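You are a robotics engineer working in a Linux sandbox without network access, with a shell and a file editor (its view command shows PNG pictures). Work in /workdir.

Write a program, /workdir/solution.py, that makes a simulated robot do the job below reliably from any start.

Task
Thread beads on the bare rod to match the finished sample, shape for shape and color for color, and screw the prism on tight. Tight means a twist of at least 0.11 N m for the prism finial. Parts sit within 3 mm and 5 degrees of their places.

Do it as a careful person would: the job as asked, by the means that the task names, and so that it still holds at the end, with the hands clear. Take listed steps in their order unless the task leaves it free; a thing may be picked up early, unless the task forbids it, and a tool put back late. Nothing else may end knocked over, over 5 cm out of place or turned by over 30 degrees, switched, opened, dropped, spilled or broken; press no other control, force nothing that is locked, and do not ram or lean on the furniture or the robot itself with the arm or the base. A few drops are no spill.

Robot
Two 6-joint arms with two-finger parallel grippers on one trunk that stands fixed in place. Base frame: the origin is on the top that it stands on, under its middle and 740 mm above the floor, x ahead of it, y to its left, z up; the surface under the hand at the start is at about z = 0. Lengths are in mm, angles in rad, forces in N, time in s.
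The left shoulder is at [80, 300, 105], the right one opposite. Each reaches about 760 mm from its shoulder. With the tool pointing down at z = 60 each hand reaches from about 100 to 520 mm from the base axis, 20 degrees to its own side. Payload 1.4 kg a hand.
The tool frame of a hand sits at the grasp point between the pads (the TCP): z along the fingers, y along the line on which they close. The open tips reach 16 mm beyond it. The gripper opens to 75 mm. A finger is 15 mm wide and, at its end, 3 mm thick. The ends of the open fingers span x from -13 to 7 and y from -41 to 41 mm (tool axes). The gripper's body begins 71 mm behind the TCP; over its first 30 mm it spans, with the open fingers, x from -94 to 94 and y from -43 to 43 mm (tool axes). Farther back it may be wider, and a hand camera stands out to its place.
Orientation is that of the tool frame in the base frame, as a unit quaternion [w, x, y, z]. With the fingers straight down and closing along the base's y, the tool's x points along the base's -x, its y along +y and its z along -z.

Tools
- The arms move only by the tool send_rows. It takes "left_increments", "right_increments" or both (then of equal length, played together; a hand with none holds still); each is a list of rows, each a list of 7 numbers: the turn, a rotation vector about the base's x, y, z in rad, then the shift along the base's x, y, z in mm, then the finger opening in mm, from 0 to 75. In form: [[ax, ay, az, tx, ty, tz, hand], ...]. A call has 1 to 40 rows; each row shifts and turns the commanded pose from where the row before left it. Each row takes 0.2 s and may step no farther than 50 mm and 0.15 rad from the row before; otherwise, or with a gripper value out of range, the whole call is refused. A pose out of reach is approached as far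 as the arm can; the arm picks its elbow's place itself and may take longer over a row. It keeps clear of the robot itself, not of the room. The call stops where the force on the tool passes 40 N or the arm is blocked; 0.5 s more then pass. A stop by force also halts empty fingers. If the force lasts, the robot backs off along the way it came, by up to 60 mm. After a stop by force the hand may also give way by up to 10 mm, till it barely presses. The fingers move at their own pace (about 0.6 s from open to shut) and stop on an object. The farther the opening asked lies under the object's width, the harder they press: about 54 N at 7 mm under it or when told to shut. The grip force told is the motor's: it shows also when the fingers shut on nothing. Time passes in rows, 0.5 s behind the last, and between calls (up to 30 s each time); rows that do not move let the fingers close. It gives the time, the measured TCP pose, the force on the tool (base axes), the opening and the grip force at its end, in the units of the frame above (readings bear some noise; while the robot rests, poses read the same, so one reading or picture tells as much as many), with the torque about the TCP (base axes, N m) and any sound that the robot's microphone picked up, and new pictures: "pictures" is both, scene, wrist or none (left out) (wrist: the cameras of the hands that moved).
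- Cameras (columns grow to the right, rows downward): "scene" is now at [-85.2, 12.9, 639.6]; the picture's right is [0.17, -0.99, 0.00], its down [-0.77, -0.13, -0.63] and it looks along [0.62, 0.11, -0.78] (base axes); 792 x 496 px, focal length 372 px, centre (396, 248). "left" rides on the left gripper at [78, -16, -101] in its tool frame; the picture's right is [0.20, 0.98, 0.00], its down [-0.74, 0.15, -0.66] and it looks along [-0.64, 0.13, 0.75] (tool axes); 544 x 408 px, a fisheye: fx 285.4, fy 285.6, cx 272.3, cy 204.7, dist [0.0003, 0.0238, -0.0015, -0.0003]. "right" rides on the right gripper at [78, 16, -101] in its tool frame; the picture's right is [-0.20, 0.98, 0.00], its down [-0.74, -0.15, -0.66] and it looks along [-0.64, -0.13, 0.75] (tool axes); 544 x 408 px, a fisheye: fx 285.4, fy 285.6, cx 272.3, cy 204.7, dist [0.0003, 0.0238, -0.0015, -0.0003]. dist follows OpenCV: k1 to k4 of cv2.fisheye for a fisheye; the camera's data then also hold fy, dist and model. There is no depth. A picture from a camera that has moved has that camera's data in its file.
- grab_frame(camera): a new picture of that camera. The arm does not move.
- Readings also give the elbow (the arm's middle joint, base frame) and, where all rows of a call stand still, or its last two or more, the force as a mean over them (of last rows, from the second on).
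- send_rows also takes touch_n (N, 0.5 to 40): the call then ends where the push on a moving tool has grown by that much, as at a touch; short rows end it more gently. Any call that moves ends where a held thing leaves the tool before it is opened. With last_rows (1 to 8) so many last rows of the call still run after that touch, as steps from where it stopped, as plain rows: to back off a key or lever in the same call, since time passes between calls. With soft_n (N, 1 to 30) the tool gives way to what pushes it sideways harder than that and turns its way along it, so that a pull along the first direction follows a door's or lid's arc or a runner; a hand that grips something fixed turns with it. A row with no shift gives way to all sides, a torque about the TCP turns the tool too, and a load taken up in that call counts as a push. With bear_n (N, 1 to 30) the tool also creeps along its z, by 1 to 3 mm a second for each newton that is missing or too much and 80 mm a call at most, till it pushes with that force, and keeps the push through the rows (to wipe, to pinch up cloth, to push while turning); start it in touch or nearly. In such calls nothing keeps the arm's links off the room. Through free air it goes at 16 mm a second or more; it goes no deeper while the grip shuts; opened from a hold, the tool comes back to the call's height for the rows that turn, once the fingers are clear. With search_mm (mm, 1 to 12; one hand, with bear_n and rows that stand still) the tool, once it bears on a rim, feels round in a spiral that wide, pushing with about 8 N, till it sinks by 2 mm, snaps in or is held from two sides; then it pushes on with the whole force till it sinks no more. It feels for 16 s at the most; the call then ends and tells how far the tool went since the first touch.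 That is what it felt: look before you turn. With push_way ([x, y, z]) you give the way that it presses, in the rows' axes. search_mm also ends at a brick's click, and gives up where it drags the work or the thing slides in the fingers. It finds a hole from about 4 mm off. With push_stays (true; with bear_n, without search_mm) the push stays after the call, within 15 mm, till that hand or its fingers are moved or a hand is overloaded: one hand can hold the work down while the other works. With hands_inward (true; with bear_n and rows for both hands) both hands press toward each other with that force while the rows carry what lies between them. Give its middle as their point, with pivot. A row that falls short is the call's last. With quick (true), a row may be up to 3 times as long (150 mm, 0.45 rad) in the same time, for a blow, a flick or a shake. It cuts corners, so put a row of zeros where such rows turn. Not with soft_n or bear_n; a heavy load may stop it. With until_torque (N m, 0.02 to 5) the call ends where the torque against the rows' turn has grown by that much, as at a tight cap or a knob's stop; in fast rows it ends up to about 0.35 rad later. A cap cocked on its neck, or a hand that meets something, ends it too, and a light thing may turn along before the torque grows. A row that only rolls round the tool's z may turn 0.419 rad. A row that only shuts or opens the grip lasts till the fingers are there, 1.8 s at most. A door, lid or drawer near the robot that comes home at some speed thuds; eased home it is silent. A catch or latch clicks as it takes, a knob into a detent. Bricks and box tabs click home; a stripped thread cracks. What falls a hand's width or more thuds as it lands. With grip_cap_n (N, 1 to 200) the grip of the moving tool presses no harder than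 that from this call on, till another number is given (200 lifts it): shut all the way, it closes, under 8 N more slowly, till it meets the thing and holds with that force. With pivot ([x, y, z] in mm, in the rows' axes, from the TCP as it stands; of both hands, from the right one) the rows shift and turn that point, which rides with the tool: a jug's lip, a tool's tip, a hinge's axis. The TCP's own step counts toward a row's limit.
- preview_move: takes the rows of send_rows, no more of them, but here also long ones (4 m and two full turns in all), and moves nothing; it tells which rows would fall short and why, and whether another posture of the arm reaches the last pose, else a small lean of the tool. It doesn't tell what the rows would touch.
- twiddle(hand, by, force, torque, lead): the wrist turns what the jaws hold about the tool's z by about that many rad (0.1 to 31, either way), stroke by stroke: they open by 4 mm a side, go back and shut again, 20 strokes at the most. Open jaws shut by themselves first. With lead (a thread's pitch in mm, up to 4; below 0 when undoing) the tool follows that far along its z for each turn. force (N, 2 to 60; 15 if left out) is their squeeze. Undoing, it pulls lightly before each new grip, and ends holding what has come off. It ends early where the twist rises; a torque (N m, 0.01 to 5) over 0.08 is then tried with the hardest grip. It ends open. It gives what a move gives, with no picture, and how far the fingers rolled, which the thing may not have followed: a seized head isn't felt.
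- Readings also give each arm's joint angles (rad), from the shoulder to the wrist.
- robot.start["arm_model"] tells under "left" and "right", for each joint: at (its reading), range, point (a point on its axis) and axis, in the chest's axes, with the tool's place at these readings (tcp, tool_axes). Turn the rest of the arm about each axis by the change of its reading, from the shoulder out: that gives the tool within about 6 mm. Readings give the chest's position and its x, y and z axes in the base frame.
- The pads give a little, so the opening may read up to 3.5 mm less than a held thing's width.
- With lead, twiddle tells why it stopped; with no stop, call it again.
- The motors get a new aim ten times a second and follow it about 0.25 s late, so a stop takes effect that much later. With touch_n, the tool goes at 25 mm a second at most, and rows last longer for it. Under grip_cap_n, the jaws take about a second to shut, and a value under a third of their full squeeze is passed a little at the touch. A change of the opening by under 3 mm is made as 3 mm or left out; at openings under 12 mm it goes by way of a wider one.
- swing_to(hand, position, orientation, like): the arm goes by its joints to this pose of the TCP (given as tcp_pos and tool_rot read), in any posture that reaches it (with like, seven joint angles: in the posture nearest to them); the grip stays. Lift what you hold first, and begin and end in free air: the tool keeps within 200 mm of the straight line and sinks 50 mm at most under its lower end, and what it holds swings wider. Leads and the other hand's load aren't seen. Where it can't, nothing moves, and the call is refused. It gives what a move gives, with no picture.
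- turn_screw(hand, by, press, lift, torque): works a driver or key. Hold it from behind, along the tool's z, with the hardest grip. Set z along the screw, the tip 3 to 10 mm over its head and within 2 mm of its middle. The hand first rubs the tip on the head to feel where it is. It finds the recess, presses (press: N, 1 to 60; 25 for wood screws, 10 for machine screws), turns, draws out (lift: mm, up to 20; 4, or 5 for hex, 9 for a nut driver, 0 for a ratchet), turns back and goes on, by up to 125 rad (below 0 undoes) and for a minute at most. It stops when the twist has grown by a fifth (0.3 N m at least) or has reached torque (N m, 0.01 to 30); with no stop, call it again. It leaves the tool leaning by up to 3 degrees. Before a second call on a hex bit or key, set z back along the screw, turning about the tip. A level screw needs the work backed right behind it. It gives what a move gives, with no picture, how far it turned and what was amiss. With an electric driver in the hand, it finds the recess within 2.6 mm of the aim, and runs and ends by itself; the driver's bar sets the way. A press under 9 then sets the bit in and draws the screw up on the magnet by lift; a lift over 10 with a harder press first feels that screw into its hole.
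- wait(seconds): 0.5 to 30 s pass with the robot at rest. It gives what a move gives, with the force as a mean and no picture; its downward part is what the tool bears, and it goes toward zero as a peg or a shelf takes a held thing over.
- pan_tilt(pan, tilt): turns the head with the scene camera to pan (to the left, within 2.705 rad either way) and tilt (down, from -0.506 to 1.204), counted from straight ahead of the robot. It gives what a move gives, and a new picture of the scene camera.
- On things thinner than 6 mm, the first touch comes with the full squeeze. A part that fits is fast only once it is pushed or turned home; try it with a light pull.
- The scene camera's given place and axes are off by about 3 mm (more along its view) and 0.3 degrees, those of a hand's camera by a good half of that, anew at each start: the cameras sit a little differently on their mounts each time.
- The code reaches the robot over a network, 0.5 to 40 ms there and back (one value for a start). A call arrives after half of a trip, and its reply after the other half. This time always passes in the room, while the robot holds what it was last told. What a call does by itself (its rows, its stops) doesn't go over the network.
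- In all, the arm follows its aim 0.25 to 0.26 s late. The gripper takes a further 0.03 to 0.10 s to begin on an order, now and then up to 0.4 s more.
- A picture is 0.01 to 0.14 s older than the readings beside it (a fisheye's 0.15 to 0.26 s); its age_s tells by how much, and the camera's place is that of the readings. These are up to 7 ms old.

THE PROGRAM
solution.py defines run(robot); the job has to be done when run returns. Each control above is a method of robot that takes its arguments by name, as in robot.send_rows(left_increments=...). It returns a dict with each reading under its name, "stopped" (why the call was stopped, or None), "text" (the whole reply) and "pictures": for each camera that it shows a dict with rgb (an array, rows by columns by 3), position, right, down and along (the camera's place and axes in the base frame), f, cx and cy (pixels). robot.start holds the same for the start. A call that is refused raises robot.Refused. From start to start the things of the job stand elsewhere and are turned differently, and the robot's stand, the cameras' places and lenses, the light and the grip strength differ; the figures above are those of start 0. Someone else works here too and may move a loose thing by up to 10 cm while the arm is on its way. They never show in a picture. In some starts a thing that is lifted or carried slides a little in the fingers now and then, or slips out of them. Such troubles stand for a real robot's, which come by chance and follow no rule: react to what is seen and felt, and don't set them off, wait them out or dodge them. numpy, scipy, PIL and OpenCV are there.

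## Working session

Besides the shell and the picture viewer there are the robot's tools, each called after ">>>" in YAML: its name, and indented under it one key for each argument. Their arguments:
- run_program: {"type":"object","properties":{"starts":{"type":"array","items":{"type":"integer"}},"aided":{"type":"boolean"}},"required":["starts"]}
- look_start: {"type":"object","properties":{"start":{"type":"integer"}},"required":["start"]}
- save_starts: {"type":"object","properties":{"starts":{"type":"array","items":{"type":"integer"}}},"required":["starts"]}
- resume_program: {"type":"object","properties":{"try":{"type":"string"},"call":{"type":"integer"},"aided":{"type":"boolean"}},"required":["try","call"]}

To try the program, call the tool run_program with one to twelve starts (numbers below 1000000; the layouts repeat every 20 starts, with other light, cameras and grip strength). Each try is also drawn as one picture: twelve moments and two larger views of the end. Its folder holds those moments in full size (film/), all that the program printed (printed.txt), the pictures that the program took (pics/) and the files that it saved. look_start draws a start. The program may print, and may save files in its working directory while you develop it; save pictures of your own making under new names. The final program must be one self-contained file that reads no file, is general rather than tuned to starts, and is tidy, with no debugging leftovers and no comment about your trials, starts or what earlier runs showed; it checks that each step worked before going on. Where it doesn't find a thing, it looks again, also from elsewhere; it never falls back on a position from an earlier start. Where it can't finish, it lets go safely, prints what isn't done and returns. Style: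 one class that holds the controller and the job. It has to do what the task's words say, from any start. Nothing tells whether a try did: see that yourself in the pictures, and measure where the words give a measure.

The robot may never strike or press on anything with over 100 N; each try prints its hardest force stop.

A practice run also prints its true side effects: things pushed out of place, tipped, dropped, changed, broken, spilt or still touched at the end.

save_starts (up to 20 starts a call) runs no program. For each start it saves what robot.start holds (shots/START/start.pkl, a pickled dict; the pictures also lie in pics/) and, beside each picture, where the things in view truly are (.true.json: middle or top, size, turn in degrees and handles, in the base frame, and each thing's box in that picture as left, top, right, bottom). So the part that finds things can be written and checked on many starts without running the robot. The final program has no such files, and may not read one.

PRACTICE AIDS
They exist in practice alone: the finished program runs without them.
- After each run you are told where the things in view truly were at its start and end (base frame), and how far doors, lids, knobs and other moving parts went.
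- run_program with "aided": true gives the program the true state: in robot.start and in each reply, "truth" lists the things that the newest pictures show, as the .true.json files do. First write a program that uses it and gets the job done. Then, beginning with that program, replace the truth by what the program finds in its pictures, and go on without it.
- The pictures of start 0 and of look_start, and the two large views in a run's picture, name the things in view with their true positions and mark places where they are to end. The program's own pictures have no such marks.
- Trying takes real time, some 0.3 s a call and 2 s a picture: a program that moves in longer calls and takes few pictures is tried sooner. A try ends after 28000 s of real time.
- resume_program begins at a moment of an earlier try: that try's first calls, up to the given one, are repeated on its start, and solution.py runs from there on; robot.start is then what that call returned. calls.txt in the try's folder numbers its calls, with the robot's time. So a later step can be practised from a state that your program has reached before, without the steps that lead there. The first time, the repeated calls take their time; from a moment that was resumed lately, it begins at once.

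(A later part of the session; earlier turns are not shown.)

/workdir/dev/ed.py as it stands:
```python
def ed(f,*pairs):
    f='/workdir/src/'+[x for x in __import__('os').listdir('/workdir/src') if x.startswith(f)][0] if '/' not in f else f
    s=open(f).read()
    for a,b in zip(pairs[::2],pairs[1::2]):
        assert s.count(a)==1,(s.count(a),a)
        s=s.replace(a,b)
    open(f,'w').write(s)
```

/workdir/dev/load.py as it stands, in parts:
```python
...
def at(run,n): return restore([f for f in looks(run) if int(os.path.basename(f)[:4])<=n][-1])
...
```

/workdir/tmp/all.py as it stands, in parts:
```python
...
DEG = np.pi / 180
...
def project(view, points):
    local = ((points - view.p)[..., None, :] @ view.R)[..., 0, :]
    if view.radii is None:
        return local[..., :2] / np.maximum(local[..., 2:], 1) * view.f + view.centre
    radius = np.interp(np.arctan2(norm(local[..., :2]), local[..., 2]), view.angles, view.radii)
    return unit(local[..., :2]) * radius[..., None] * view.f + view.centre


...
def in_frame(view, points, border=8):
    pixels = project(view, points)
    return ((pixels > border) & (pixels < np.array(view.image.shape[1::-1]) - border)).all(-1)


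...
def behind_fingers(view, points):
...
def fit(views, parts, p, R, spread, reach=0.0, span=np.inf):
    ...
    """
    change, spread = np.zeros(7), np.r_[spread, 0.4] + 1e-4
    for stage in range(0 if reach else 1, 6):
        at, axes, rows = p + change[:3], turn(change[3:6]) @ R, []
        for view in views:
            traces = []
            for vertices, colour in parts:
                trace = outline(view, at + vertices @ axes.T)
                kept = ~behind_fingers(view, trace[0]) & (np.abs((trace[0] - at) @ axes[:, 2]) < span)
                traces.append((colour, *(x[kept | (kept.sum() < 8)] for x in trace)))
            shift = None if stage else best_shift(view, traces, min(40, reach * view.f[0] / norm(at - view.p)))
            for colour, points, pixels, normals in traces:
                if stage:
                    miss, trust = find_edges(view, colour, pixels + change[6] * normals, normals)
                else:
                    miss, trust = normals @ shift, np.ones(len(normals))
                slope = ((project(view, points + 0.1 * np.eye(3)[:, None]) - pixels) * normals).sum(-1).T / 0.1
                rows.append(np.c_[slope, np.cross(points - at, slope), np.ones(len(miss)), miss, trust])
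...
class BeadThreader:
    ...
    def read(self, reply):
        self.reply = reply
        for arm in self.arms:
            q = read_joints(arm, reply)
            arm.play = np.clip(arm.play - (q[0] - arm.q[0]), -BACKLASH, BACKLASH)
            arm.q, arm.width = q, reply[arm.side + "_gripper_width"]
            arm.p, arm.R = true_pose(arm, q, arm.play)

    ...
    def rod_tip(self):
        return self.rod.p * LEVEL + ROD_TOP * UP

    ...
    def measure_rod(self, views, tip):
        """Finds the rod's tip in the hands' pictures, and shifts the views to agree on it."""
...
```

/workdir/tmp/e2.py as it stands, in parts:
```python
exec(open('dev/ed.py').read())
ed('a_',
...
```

View /workdir/tmp/m.png

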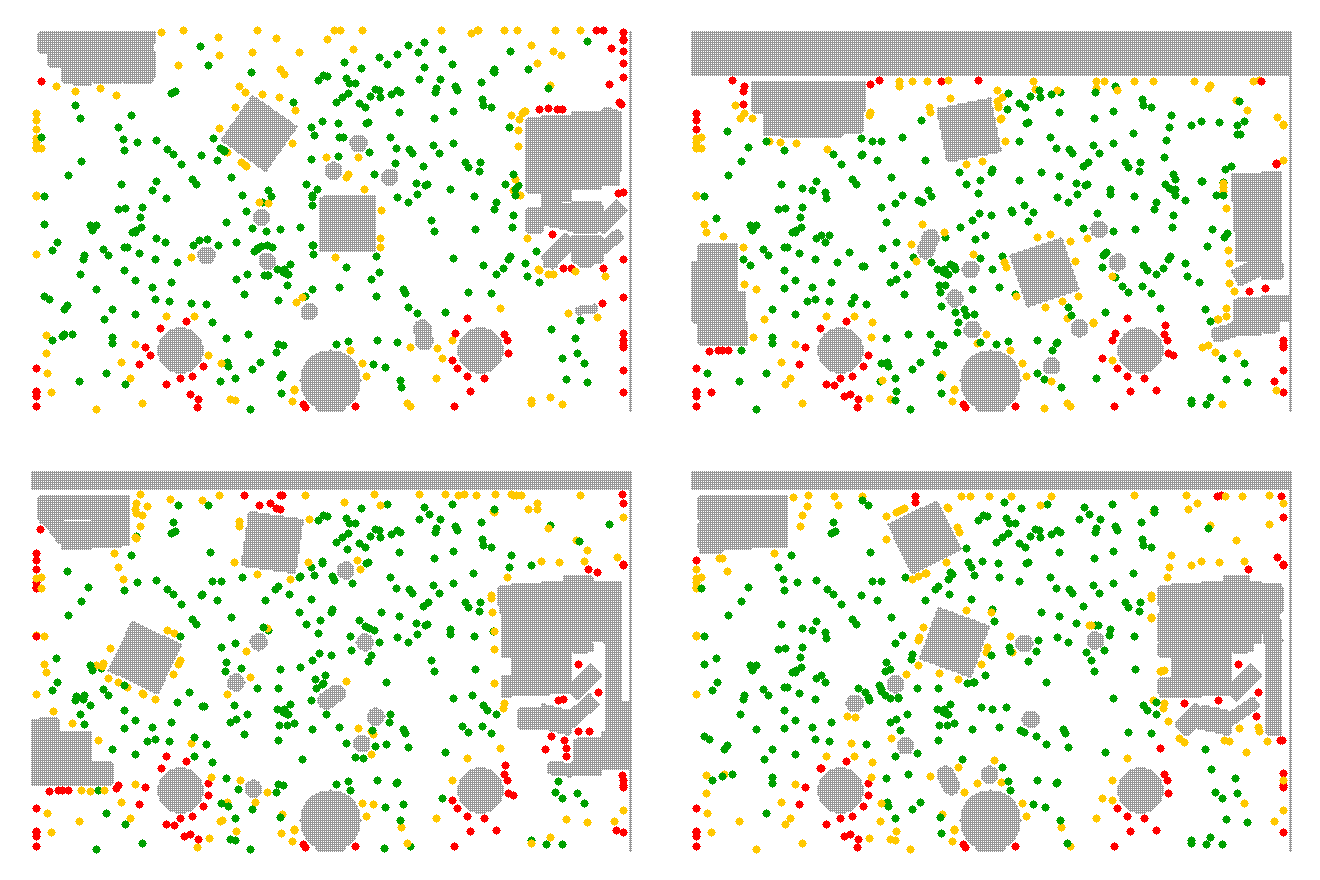

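```bash
cd /workdir && python3 - <<'EOF'
exec(open('dev/ed.py').read())
ed('b_','''                kept = ~behind_fingers(view, trace[0]) & (np.abs((trace[0] - at) @ axes[:, 2]) < span)
''','''                kept = in_frame(view, trace[0], 3) & ~behind_fingers(view, trace[0])
                kept &= np.abs((trace[0] - at) @ axes[:, 2]) < span
''')
EOF
cat > tmp/a.py <<'EOF'
exec(open('dev/load.py').read())
import re
_fit=fit; M=[]
def fit(*a,**k):
    r=_fit(*a,**k); M.append(r.match); return r
for d in sorted(glob.glob('runs/034_*')):
    run=d[5:]; on=False; done=set()
    for l in open(d+'/out.txt'):
        if 'MOUNTED 10' in l: on=True
        m=re.match(r'\s*\[(\d+)\] (  rod|!! measure_rod)',l)
        if on and m:
            n=int(m.group(1)); j,V=at(run,n); a=[a for a in j.arms if a.load][0]; del M[:]
            row=project(V[0],np.array([j.rod_tip(),j.stack[-1].p]))[:,1]
            try: r=j.measure_rod(V,j.rod_tip())-j.rod_tip()
            except RuntimeError: r='FAIL'
            if len(V) in done and len(V)==2: continue
            done.add(len(V))
            print(run[-3:],n,len(V),'lean',round(np.arctan2(-a.R[2,0],-a.R[2,2])/DEG),'rows',row.round(),r,np.array(M[2:]),l.strip().split(' m ')[-1][:14])
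EOF
python3 tmp/a.py
```

```text
102 627 1 lean 67 rows [72. 33.] [-1.8   0.01 -0.24] [0.66 0.73] [0.73]
102 633 2 lean 66 rows [106.  58.] [ 0.89  0.42 -0.82] [0.64 0.49 0.65] [0.49, 0.65]
107 630 1 lean 66 rows [74. 36.] [-0.52  0.45 -0.05] [0.67 0.51] [0.51]
107 635 2 lean 67 rows [99. 54.] [-1.02 -0.14 -0.39] [0.66 0.58 0.64] [0.58, 0.64]
t45 593 1 lean 67 rows [70. 31.] [-1.14  2.3   0.07] [0.74 0.34] [0.34]
t45 598 2 lean 66 rows [103.  56.] [ 0.22  0.19 -0.8 ] [0.64 0.61 0.67] [0.61, 0.67]
t50 648 1 lean 104 rows [ 38. -13.] [2.91 5.96 0.16] [0.61 0.58] [648] !! measu
t50 656 1 lean 105 rows [ 35. -18.] [ 2.66  5.27 -0.35] [0.77 0.6 ] [656] !! measu
t50 680 1 lean 104 rows [49. -1.] [-0.29 -1.09 -2.79] [0.82 0.53] [680] !! measu
t50 688 1 lean 105 rows [ 38. -14.] [2.61 7.09 0.05] [0.67 0.61] [688] !! measu
t50 714 1 lean 105 rows [ 39. -13.] [2.28 6.75 0.14] [0.67 0.57] [714] !! measu
t50 720 1 lean 105 rows [ 40. -12.] [ 2.33  2.85 -0.9 ] [0.77 0.59] [720] !! measu
t50 752 1 lean 104 rows [45. -5.] [ 1.61 -0.32 -2.14] [0.78 0.63] [0.62]
t50 758 2 lean 104 rows [105.  52.] [ 2.04 -0.75 -1.05] [0.44 0.62 0.59] [0.62, 0.59]
t52 617 1 lean 84 rows [43. -1.] [-1.87  2.22  0.03] [0.87 0.4 ] [0.41]
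t52 623 2 lean 84 rows [96. 43.] [ 0.1  -0.48 -0.11] [0.73 0.55 0.61] [0.55, 0.61]
t53 624 1 lean 74 rows [57. 16.] [-2.57 -2.46 -0.  ] [0.79 0.52] [0.51]
t53 629 2 lean 74 rows [87. 38.] [ 0.98 -0.82 -0.82] [0.61 0.63 0.48] [0.63, 0.48]
t54 591 1 lean 104 rows [45. -8.] [-0.2  -1.08 -0.5 ] [0.98 0.6 ] [0.61]
t54 596 2 lean 104 rows [117.  62.] [-0.38 -1.15 -0.76] [0.62 0.64 0.49] [0.64, 0.49]
t59 644 1 lean 89 rows [54.  7.] [-0.9  -0.14 -0.65] [0.92 0.76] [0.82]
t59 649 2 lean 89 rows [94. 39.] [ 0.39  0.91 -1.01] [0.85 0.68 0.61] [0.68, 0.61]
t66 647 1 lean 67 rows [70. 32.] [ 0.52 -0.17  0.52] [0.65 0.51] [0.51]
t66 653 2 lean 68 rows [87. 41.] [ 0.27  0.47 -0.15] [0.64 0.58 0.62] [0.58, 0.62]
t82 620 1 lean 66 rows [70. 32.] [-0.84  0.05  0.09] [0.66 0.4 ] [0.4]
t82 625 2 lean 66 rows [95. 48.] [ 1.33  0.14 -0.7 ] [0.64 0.56 0.53] [0.56, 0.53]
t87 669 1 lean 68 rows [64. 25.] [0.23 0.31 0.26] [0.84 0.71] [0.71]
t87 675 2 lean 68 rows [99. 50.] [ 0.63  0.74 -0.57] [0.64 0.58 0.63] [0.58, 0.63]
```

```bash
cd /workdir && wc -l src/* && cat src/f_job.py
```

```text
  219 src/a_geometry.py
  157 src/b_outline.py
  115 src/c_paths.py
  252 src/d_finding.py
   73 src/e_calibration.py
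  481 src/f_job.py
  550 src/g_handling.py
 1847 total
# ---------------------------------------------------------------- the job

HEAD_POLE = [block((0, 0), 25, 60), block((0, 0), 90, 46), block((-35, 0), 250, 35), block((-130, 0), 560, 45)]
UNSEEN_SIDES = [block((300, y + 200 * np.sign(y)), 280, 0, 0, (900, 200)) for y in (WORK_LOW[1], WORK_HIGH[1])]
RAISED_POSTURE = np.array([0, -0.2, 1.4, 0.8, 0, 0])
PAD = np.array([0.0, 0.0, 7.0])
TIP_CORNERS = np.array([[7, 0, 16], [-2, 0, 16]])
MOST_LEAD = np.array([0.06, 0.06, 0.06, 9, 9, 12])
LIFT, HOVER, CLEAR = 60, 10, 28
BODY_ZONE = 200
ENTERING_FORCE, HOLDING_FORCE = 3, 20
SEATING_TWIST, TIGHT_TWIST, AIMED_TWIST = 0.07, 0.135, 0.18


def make_thing(kind, colour, p, R=np.eye(3)):
    """A bead, the prism or a stand, with what each picture told of its place, its shape and its hole."""
    return SimpleNamespace(kind=kind, colour=colour, shape=None, p=p, R=R, sights={}, fits={}, holes={}, scores={},
                           examined=[], faith=0)


def length_of(thing):
    return 2 * PRISM_HALF if thing.kind == "prism" else SHAPES[thing.shape].height


def extent(thing, way):
    vertices = np.vstack([NUT, GLASS]) if thing.kind == "prism" else SHAPES[thing.shape].vertices
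    return np.ptp(way @ thing.R @ vertices.T, axis=-1)


def lying(thing):
    return abs(thing.R[2, 2]) < 0.95


def hole_of(bead):
    """The way that a bead's hole runs by all its sightings, and how sure that is."""
    evidence = sum(bead.holes.values(), 0.25 * (HOLE_POSES[:, 2, 2] > 0.99))
    return HOLE_POSES[np.argmax(evidence), :, 2], evidence.max()


def steepness(view, p):
    return unit(view.p - p)[2]


def name_of(thing):
    return "the prism" if thing.colour == "brass" else f"the {thing.shape} {thing.colour} bead"


def make_load(thing, p, R):
    """A thing as it sits in a tool that takes it at this pose, and how often to try it on the rod in that grip."""
    axes, by_nut = R.T @ thing.R, thing.kind == "prism" and (p + R @ PAD - thing.p) @ thing.R[:, 2] < NUT_MIDDLE / 2
    if thing.kind == "bead" and lying(thing) and axes[0, 2] > 0:
        axes = axes * [1, -1, -1]
    return SimpleNamespace(thing=thing, p=(thing.p - p) @ R, R=axes, rest_axes=axes,
                           lean=np.arctan2(-R[2, 0], -R[2, 2]), size=PRISM_HALF if thing.kind == "prism" else 17,
                           width=22 if by_nut else extent(thing, R[:, 1]),
                           tries=0 if by_nut or abs(axes[1, 2]) > 0.1 else 2)


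def raised(p, R, height):
    """The tool pose on the way up from this one, which runs between straight up and straight back."""
    return p + np.asarray(height)[..., None] * unit(UP - R[..., 2]), R


def pose_on_rod(load, heading, tip, gap):
    """The tool pose that holds the load upright, its lower end this far over the rod's tip; high up it draws back."""
    axis = load.R[:, 2]
    R = attitude(heading, np.arctan2(-axis[0], -axis[2]))
    R = turn(np.cross(R @ axis, UP)) @ R
    back = np.maximum(gap - HOVER, 0)[..., None] * 1.5 * yawed(heading)[..., 0]
    return tip + np.multiply.outer(gap + length_of(load.thing) / 2, UP) - back - R @ load.p, R


def pose_on_prism(middle, heading, lean):
    R = attitude(heading, lean)
    return middle + 5 * UP - 4 * R[..., 2], R


class BeadThreader:
    def __init__(self, robot):
        self.robot = robot
        self.arms = [make_arm(robot.start, side) for side in ("left", "right")]
        self.head = SimpleNamespace(side="scene", errors=np.zeros(6))
        self.random = np.random.default_rng(0)
        self.reply = self.rod = self.sample = None
        self.loose, self.former, self.walls, self.clutter, self.pattern, self.stack = [], [], [], [], [], []
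        self.occupied = (CELLS[..., 0] > 72) & (self.from_body(CELLS) > 150)
        self.troubles = RuntimeError, robot.Refused
        self.combed, self.twists = False, [0.0]
        self.read(robot.start)

    # ------------------------------------------------------------ moving

    def read(self, reply):
        self.reply = reply
        for arm in self.arms:
            q = read_joints(arm, reply)
            arm.play = np.clip(arm.play - (q[0] - arm.q[0]), -BACKLASH, BACKLASH)
            arm.q, arm.width = q, reply[arm.side + "_gripper_width"]
            arm.p, arm.R = true_pose(arm, q, arm.play)

    def other(self, arm):
        return self.arms[arm is self.arms[0]]

    def send(self, arm, postures):
        """Sends a row for each posture and tells whether all of them ran freely."""
        points, _, axes = chain(arm, np.reshape(postures, (-1, 6)))
        rows = []
        for p, R in zip(points[:, 6], axes):
            before, arm.aim, arm.command = arm.command, (p, R), (p + arm.lead[3:], turn(arm.lead[:3]) @ R)
            step = difference(arm.command, before)
            parts = 1 + int(max(norm(step[:3]) / 0.149, norm(step[3:]) / 49))
            rows += [np.r_[step / parts, arm.opening].tolist()] * parts
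        for first in range(0, len(rows), 40):
            self.read(self.robot.send_rows(**{arm.side + "_increments": rows[first:first + 40]}))
            cut_short = self.reply["stopped"] or "out of reach" in self.reply["text"]
            if cut_short:
                self.rebase(arm)
            if arm.load is not None and (arm.width < 0.4 * arm.load.width or "left the tool" in self.reply["text"]):
                lost, arm.load = arm.load.thing, None
                raise RuntimeError(f"{name_of(lost)} left the fingers")
            if cut_short:
                return False
        return "leant on" not in self.reply["text"]

    def trim(self, arm, shift_gain, turn_gain=0.0):
        """Makes the next rows take up a share of what the soft joints trail their command by."""
        trail = difference(arm.aim, tool_reading(self.reply, arm.side))
        arm.lead = np.clip(arm.lead + np.r_[turn_gain * trail[:3], shift_gain * trail[3:]], -MOST_LEAD, MOST_LEAD)

    def rebase(self, arm):
        """Counts the rows from where the hand stands, as the robot does after a call that it has cut short."""
        arm.aim = arm.command = tool_reading(self.reply, arm.side)

    def follow(self, arm, postures, pace):
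        """Runs through closely spaced postures at up to pace mm a row, easing in and out."""
        points, _, R = chain(arm, postures)
        turned = np.maximum(norm(turn_vector(R[1:] @ inverse(R[:-1]))), np.abs(np.diff(postures, axis=0)).max(1))
        along = np.r_[0, np.cumsum(np.maximum(norm(np.diff(points[:, 6], axis=0)), 300 * turned) + 1e-6)]
        count = int(np.ceil(along[-1] / pace)) + 3
        steps = np.minimum(np.minimum(np.arange(count) + 1, count - np.arange(count)), 4)
        return self.send(arm, interpolate(np.cumsum(steps) / steps.sum() * along[-1], along, postures))

    def glide(self, arm, p, R, pace=20):
        share = np.linspace(0, 1, 12)[:, None]
        postures = solve(arm, arm.p + share * (p - arm.p), turn(share * turn_vector(R @ arm.R.T)) @ arm.R)
        return self.follow(arm, np.clip(postures, arm.low - 0.03, arm.high + 0.03), pace)

    def settle(self, arm, p, R, tolerance, tries=5):
        for _ in range(tries):
            if norm((p - arm.p) * [1, 1, 0.6]) < tolerance:
                break
            self.trim(arm, 0.8, 0.3)
            if not self.send(arm, solve(arm, p, R)):
                break
        return norm(p - arm.p)

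    def travel(self, arm, goal):
        for _ in range(5):
            if (np.abs(difference(arm.command, tool_reading(self.reply, arm.side))) > 0.8 * MOST_LEAD).any():
                self.rebase(arm)
            if norm((goal - arm.q) * JOINT_LEVERS) < 25:
                return
            path = find_path(arm, goal, self.room(arm), self.random)
            if path is None:
                break
            arm.lead *= 0.5
            self.trim(arm, 0.3, 0.3)
            self.follow(arm, np.vstack([joint_line(a, b) for a, b in zip(path, path[1:])]), 40)
            if self.reply["stopped"] or ("leant on" in self.reply["text"] and goal is not arm.parked):
                break
        arm.failed.append(goal)
        raise RuntimeError(f"the {arm.side} arm found no free way")

    def park(self, *arms):
        for arm in arms:
            self.travel(arm, arm.parked)

    def grip(self, arm, opening, force=200):
        arm.opening = float(opening)
        self.read(self.robot.send_rows(**{arm.side + "_increments": [[0] * 6 + [arm.opening]]}, grip_cap_n=force))

    # ------------------------------------------------------------ the room as it is known

    def stack_top(self):
        return SEAT + sum(length_of(piece) - BEDDING for piece in self.stack)

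    def rod_tip(self):
        return self.rod.p * LEVEL + ROD_TOP * UP

    def from_body(self, p):
        """How far a place is from the nearest of the robot's three feet."""
        return np.min([norm((p - foot) * LEVEL) for foot in (0, *(arm.base for arm in self.arms))], axis=0)

    def room(self, mover=None, without=None, parked=False, foot_top=FOOT_TOP):
        blocks = HEAD_POLE + UNSEEN_SIDES + self.walls + self.clutter
        for thing in self.loose:
            if thing is not without:
                half = (PRISM_HALF - PRISM_RADIUS, 0) if thing.kind == "prism" else (0, 0)
                blocks.append(block(thing.p, thing.p[2] + extent(thing, UP) / 2, 17, bearing(thing.R[:, 2]), half))
        for stand in filter(None, (self.rod, self.sample)):
            blocks.append(block(stand.p, foot_top, 0, bearing(stand.R[:, 0]), (FOOT_HALF, FOOT_HALF)))
            if stand is not without:
                top = SAMPLE_TOP if stand is self.sample else self.stack_top()
                blocks += [block(stand.p, top, 17), block(stand.p, ROD_TOP, 3)]
        balls = [arm_balls(arm, arm.parked if parked else arm.q, arm.width) for arm in self.arms if arm is not mover]
        return SimpleNamespace(blocks=blocks, balls=np.vstack(balls))

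    def floor_at(self, p):
        on_foot = any(np.abs((p - stand.p) @ stand.R)[:2].max() < FOOT_HALF for stand in (self.rod, self.sample))
        return FOOT_TOP if on_foot else 0

    def retire(self, thing):
        """Keeps the sightings of a thing that leaves its place, for they still tell about the cameras."""
        if len(thing.sights) > 1:
            self.former.append(SimpleNamespace(p=thing.p, sights=thing.sights))
        thing.sights = {}

    def forget(self, thing):
        self.retire(thing)
        self.loose = [other for other in self.loose if other is not thing]

    # ------------------------------------------------------------ seeing

    def look(self, *cameras):
        self.read(self.robot.wait(seconds=0.5))
        views = []
        for camera in cameras:
            view = make_view(self.robot.grab_frame(camera=camera.side)["pictures"][camera.side])
            scene = camera is self.head
            view.camera, view.key = camera, "scene" if scene else (camera.side, self.reply["t"])
            view.state = np.r_[view.p, turn_vector(view.R)] if scene else np.r_[camera.q, camera.play]
            self.place_view(view)
            views.append(view)
        return views

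    def place_view(self, view):
        view.p, view.R = camera_pose(view.camera, view.state)
        view.jaws = [(arm.p + sign * (arm.width / 2 + 1) * arm.R[:, 1], arm.R * [1, sign, 1])
                     for arm in self.arms for sign in (1, -1)]

    def adjust(self, view):
        calibrate(self.arms + [self.head], [self.rod, self.sample] + self.loose + self.former)
        self.read(self.reply)
        self.place_view(view)

    def in_sight(self, view, p, thing=None):
        return (in_frame(view, p, 18 * view.f[0] / norm(p - view.p)) and not behind_fingers(view, p[None])[0]
                and not hidden(view.p, p, self.room(without=thing)))

    def note(self, view, thing, seen, offset=0 * UP, blur=1.0):
        doubt = blur * np.hypot(0.35 / view.f[0], 0.4 / norm(seen - view.p))
        thing.sights[view.key, round(offset[2])] = SimpleNamespace(
            side=view.camera.side, state=view.state, way=unit(seen - view.p) @ view.R, offset=offset, doubt=doubt)

    def follow_up(self, view, thing, seen):
        """Takes a thing that shows clearly beside its known place as moved."""
        if norm(np.cross(unit(seen - view.p), thing.p - view.p)) > 4 or not thing.sights:
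            self.retire(thing)
            thing.p = landing(view, seen - view.p, thing.p[2])
            thing.fits, thing.holes, thing.examined = {}, {}, []

    def fit_loose(self, view, thing, reach):
        """How each shape that the thing may have fits near its known place, and the best of these fits."""
        if thing.kind == "prism":
            found = fit_prism(view, thing.p + NUT_MIDDLE * thing.R[:, 2], reach)
            return {"prism": found}, found
        base, (hole, evidence) = thing.p * LEVEL + self.floor_at(thing.p) * UP, hole_of(thing)
        for axes in ([hole], [hole, *yawed(np.arange(0, 180, 15) * DEG)[:, 0]]):
            fits = {shape: fit_loose_bead(view, thing.colour, base, shape, axes, reach)
                    for shape in shapes_of(thing.colour)}
            best = max(fits.values(), key=lambda found: found.score)
            if evidence > 0.6 or best.match > (0.75 if thing.colour in HUES else 0.9):
                break
        return fits, best

    def sight_loose(self, view, thing, reach, needed, trusted=True):
        """Seeks a bead or the prism near its known place and notes where, in what shape and how turned it shows."""
        fits, found = self.fit_loose(view, thing, reach)
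        if found.match < needed * (0.55 if thing.kind == "prism" else 1):
            return False
        before = hole_of(thing)[0]
        if trusted:
            self.follow_up(view, thing, found.p)
        if thing.kind == "bead" and thing.colour in HUES:
            thing.holes[view.key] = hole_depths(view, found.p, 22 if found is fits["cube"] else 27)
            if abs(rest_poses("round", hole_of(thing)[0])[0, :, 2] @ rest_poses("round", before)[0, :, 2]) < 0.99:
                thing.fits = {}
                fits, found = self.fit_loose(view, thing, reach)
        thing.fits[view.key] = (view.f[0] / norm(thing.p - view.p) * found.match) ** 3, fits
        weights, all_fits = zip(*thing.fits.values())
        thing.scores = {shape: np.average([f[shape].score for f in all_fits], weights=weights) for shape in fits}
        thing.shape = max(fits, key=thing.scores.get)
        thing.R = all_fits[np.argmax(weights)][thing.shape].R
        thing.p = thing.p * LEVEL + (self.floor_at(thing.p) + extent(thing, UP) / 2) * UP
        self.note(view, thing, found.p, blur=4 if lying(thing) else 0.9 / found.match)
        return True

    def sight_stand(self, view, stand):
        """Notes where a stand's foot and its bare tip show."""
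        foot = fit([view], [(FOOT_FACE, "white")], stand.p, stand.R, [3, 3, 3, 0, 0, 0.1], 6)
        if self.in_sight(view, stand.p, stand) and steepness(view, stand.p) > 0.25 and foot.match > 0.5:
            if view.camera is self.head:
                self.follow_up(view, stand, foot.p)
                stand.R = foot.R
            self.note(view, stand, foot.p)
        bare = stand is self.rod and self.stack_top() < ROD_TOP - 30
        if bare and view.camera is not self.head and self.in_sight(view, self.rod_tip(), stand):
            tip = fit([view], [rod_part(25)], self.rod_tip(), stand.R, [3, 3, 3, 0, 0, 0], 6)
            if tip.match > 0.55:
                self.note(view, stand, tip.p, self.rod_tip() - stand.p, 1.5)

    def taken(self, p):
        return any(norm(p - thing.p) < (18 if thing.kind == "bead" else 30)
                   for thing in [self.rod, self.sample] + self.loose)

    def candidates(self, view):
        """Things that may show in a picture and are not yet known."""
        spots = []
        for colour, way, width in colour_blobs(view, self.loose):
            p = landing(view, way, 13 + self.floor_at(landing(view, way, 13 + FOOT_TOP)))
            if 11 < width * norm(p - view.p) < (28 if colour == "brass" else 42):
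                spots.append((colour, p))
        for colour, p in spots + list(disc_spots(view)):
            inside = (WORK_LOW < p[:2]).all() and (p[:2] < WORK_HIGH).all()
            if inside and not self.taken(p) and steepness(view, p) > 0.45 and self.in_sight(view, p):
                kind, middle = ("prism", p - NUT_MIDDLE * UP) if colour == "brass" else ("bead", p)
                yield make_thing(kind, colour, middle)

    def survey(self, view):
        """Brings what is known of the room, the arms and the cameras up to date with a picture."""
        self.clutter = []
        for stand in (self.rod, self.sample):
            self.sight_stand(view, stand)
        for thing in self.loose:
            if self.in_sight(view, thing.p, thing) and (view.camera is self.head or norm(thing.p - view.p) < 520):
                steep = steepness(view, thing.p) > 0.35
                seen = self.sight_loose(view, thing, 7, 0.55, trusted=steep)
                thing.faith = min(thing.faith + steep * (1 if seen else -1), 2)
                listed_twice = sum(norm(other.p - thing.p) < 10 for other in self.loose) > 1
                if thing.faith < 0 or listed_twice:
                    self.forget(thing)
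        self.adjust(view)
        for thing in self.candidates(view):
            if (self.sight_loose(view, thing, 8, 0.7) and not self.taken(thing.p)
                    and convincing(view, thing.colour, thing.shape, thing.fits[view.key][1][thing.shape])):
                self.loose.append(thing)
        for thing in self.loose:
            if list(thing.fits) == [view.key]:
                self.occupied &= norm(CELLS - thing.p) > 45
        if view.camera is self.head:
            mark_clutter(view, self.room(), self.occupied)
        self.clutter = clutter_blocks(self.occupied)

    def find_stands(self, view):
        """Finds the sample and the rod where they are not yet known, or no longer stand."""
        feet = find_feet(view)
        if self.sample is None or self.rod is None:
            for foot in feet[::-1]:
                if foot.bare:
                    self.rod = make_thing("stand", None, foot.p, foot.R)
                elif foot.beaded:
                    self.sample = make_thing("stand", None, foot.p, foot.R)
        else:
            feet = [foot for foot in feet if foot.match > 0.65]
            apart = np.array([[norm(foot.p - stand.p) for foot in feet] for stand in (self.rod, self.sample)])
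            for i, j in zip(*linear_sum_assignment(np.minimum(apart, 150))):
                if apart[i, j] < 150:
                    stand = (self.rod, self.sample)[i]
                    self.follow_up(view, stand, feet[j].p)
                    stand.R = feet[j].R
        return self.sample is not None and self.rod is not None

    def overview(self):
        """Surveys the whole table from the head, with the arms out of the way."""
        self.park(*self.arms)
        for pan in (0, 0.4, -0.4):
            if norm(np.subtract(self.reply["head pan, tilt"], [pan, 0.98])) > 0.02:
                self.read(self.robot.pan_tilt(pan=pan, tilt=0.98))
            view, = self.look(self.head)
            if pan == 0:
                self.walls = [block((find_wall(view) + 165, 0), 2000, 0, 0, (200, 2000))]
            if self.find_stands(view):
                self.survey(view)
                return view
        raise RuntimeError("the rod or the sample is nowhere to be seen")

    def vantages(self, arm, target, distances, elevations, margin, subject=None, roll=0.0):
        """Free postures from which the hand's camera has a point in clear sight, and the camera's place in each."""
        uniform = self.random.uniform
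        for count, aside in ((1200, 0), (4000, 0.7)):
            heading = bearing(target - arm.base) + (1.5 + aside) * uniform(-1, 1, count)
            down = uniform(*elevations, count) * DEG
            way = attitude(heading, np.pi / 2 - down)[..., 2]
            eyes = target - uniform(*distances, (count, 1)) * way
            R = attitude(heading + uniform(-aside, aside, count), uniform(58 - 25 * aside, 75, count) * DEG - down)
            R = turn(way * uniform(-roll, roll, (count, 1))) @ R
            q, local = solve(arm, eyes - R @ arm.eye, R), apply(inverse(R @ arm.eye_axes), way)
            fine = (slack(arm, q) > 0.05) & (np.abs(local[:, 0]) < 0.68) & (np.abs(local[:, 1] + 0.34) < 0.24)
            q, eyes = q[fine], eyes[fine]
            good = (clearance(arm, q, self.room(arm), 75) > margin) & ~hidden(eyes, target, self.room(arm, subject))
            if good.sum() > 5:
                break
        return q[good], eyes[good]

    def look_from(self, arm, q, opening=75):
        arm.opening = float(opening)
        self.travel(arm, q)
        return self.look(arm)[0]

    def learn_arm(self, arm):
        """Learns an arm's errors by looking at the beads and the rod from postures that differ widely."""
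        self.park(*self.arms)
        visited, aligned = [], 0
        for _ in range(14):
            beads = np.array([thing.p for thing in self.loose if thing.colour in HUES])
            if aligned < 5:
                target = beads[self.random.choice(len(beads), 4 if aligned else 30)].mean(0)
                q, _ = self.vantages(arm, target, (230, 420), (35, 80), 35 if aligned > 1 else 60, roll=0.2 * aligned)
            else:
                q, _ = self.vantages(arm, self.rod_tip(), (170, 300), (15, 45), 25, self.rod)
            if not len(q):
                continue
            eyes, axes = eye_pose(arm, q)
            local = unit(beads - eyes[:, None]) @ axes
            shown = ((local[..., 2] > 0.72) & (-0.5 < local[..., 1]) & (local[..., 1] < -0.1)).sum(1)
            novelty = np.min([norm(q - earlier) for earlier in visited], axis=0) if visited else 0
            visited.append(q[np.argmax(np.minimum(shown, 5) + 0.1 * shown + aligned * novelty)])
            view = self.look_from(arm, visited[-1])
            if aligned < 5:
                if not align(view, self.loose):
                    continue
                for thing in self.loose:
                    if thing.kind == "bead" and self.in_sight(view, thing.p, thing):
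                        self.sight_loose(view, thing, 12, 0.6, trusted=False)
                self.adjust(view)
            self.survey(view)
            if aligned in (3, 5):
                self.survey(*self.look(self.head))
            aligned += 1
            if aligned == 8:
                break
        if aligned < 3:
            raise RuntimeError(f"the {arm.side} hand's camera did not recognise the beads")

    def side_views(self, arm, stand):
        """Pictures of a stand's column from the side, at three heights."""
        views = []
        for height in (60, 140, 220):
            target = stand.p * LEVEL + height * UP
            q, eyes = self.vantages(arm, target, (170, 380), (0, 25), 25, stand)
            if len(q):
                views.append(self.look_from(arm, q[np.argmin(norm(eyes - target) + 1.5 * (eyes - target)[:, 2])]))
                self.survey(views[-1])
        return views

    def study(self):
        """Finds the things, calibrates the arms and reads the sample."""
        for arm in self.arms:
            self.glide(arm, *true_pose(arm, RAISED_POSTURE), 30)
        self.persist(3, self.overview)
        if sum(thing.colour in HUES for thing in self.loose) < 3:
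            raise RuntimeError("the beads are nowhere to be seen")
        for arm in self.arms:
            self.persist(3, self.learn_arm, arm)
            self.persist(3, self.overview)
        self.persist(3, self.read_sample)

    def read_sample(self):
        """Reads the sample with one hand after the other till two readings agree."""
        readings = []
        for arm in 4 * self.arms:
            views = self.side_views(arm, self.sample)
            self.park(arm)
            beads = views and read_stack(views, self.sample.p)
            reading = ", ".join(f"{bead.shape} {bead.colour}" for bead in beads)
            if beads and reading in readings:
                print(f"The sample, from the bottom: {reading}.")
                self.pattern = beads
                return
            readings.append(reading)
        raise RuntimeError("the sample could not be read")
```

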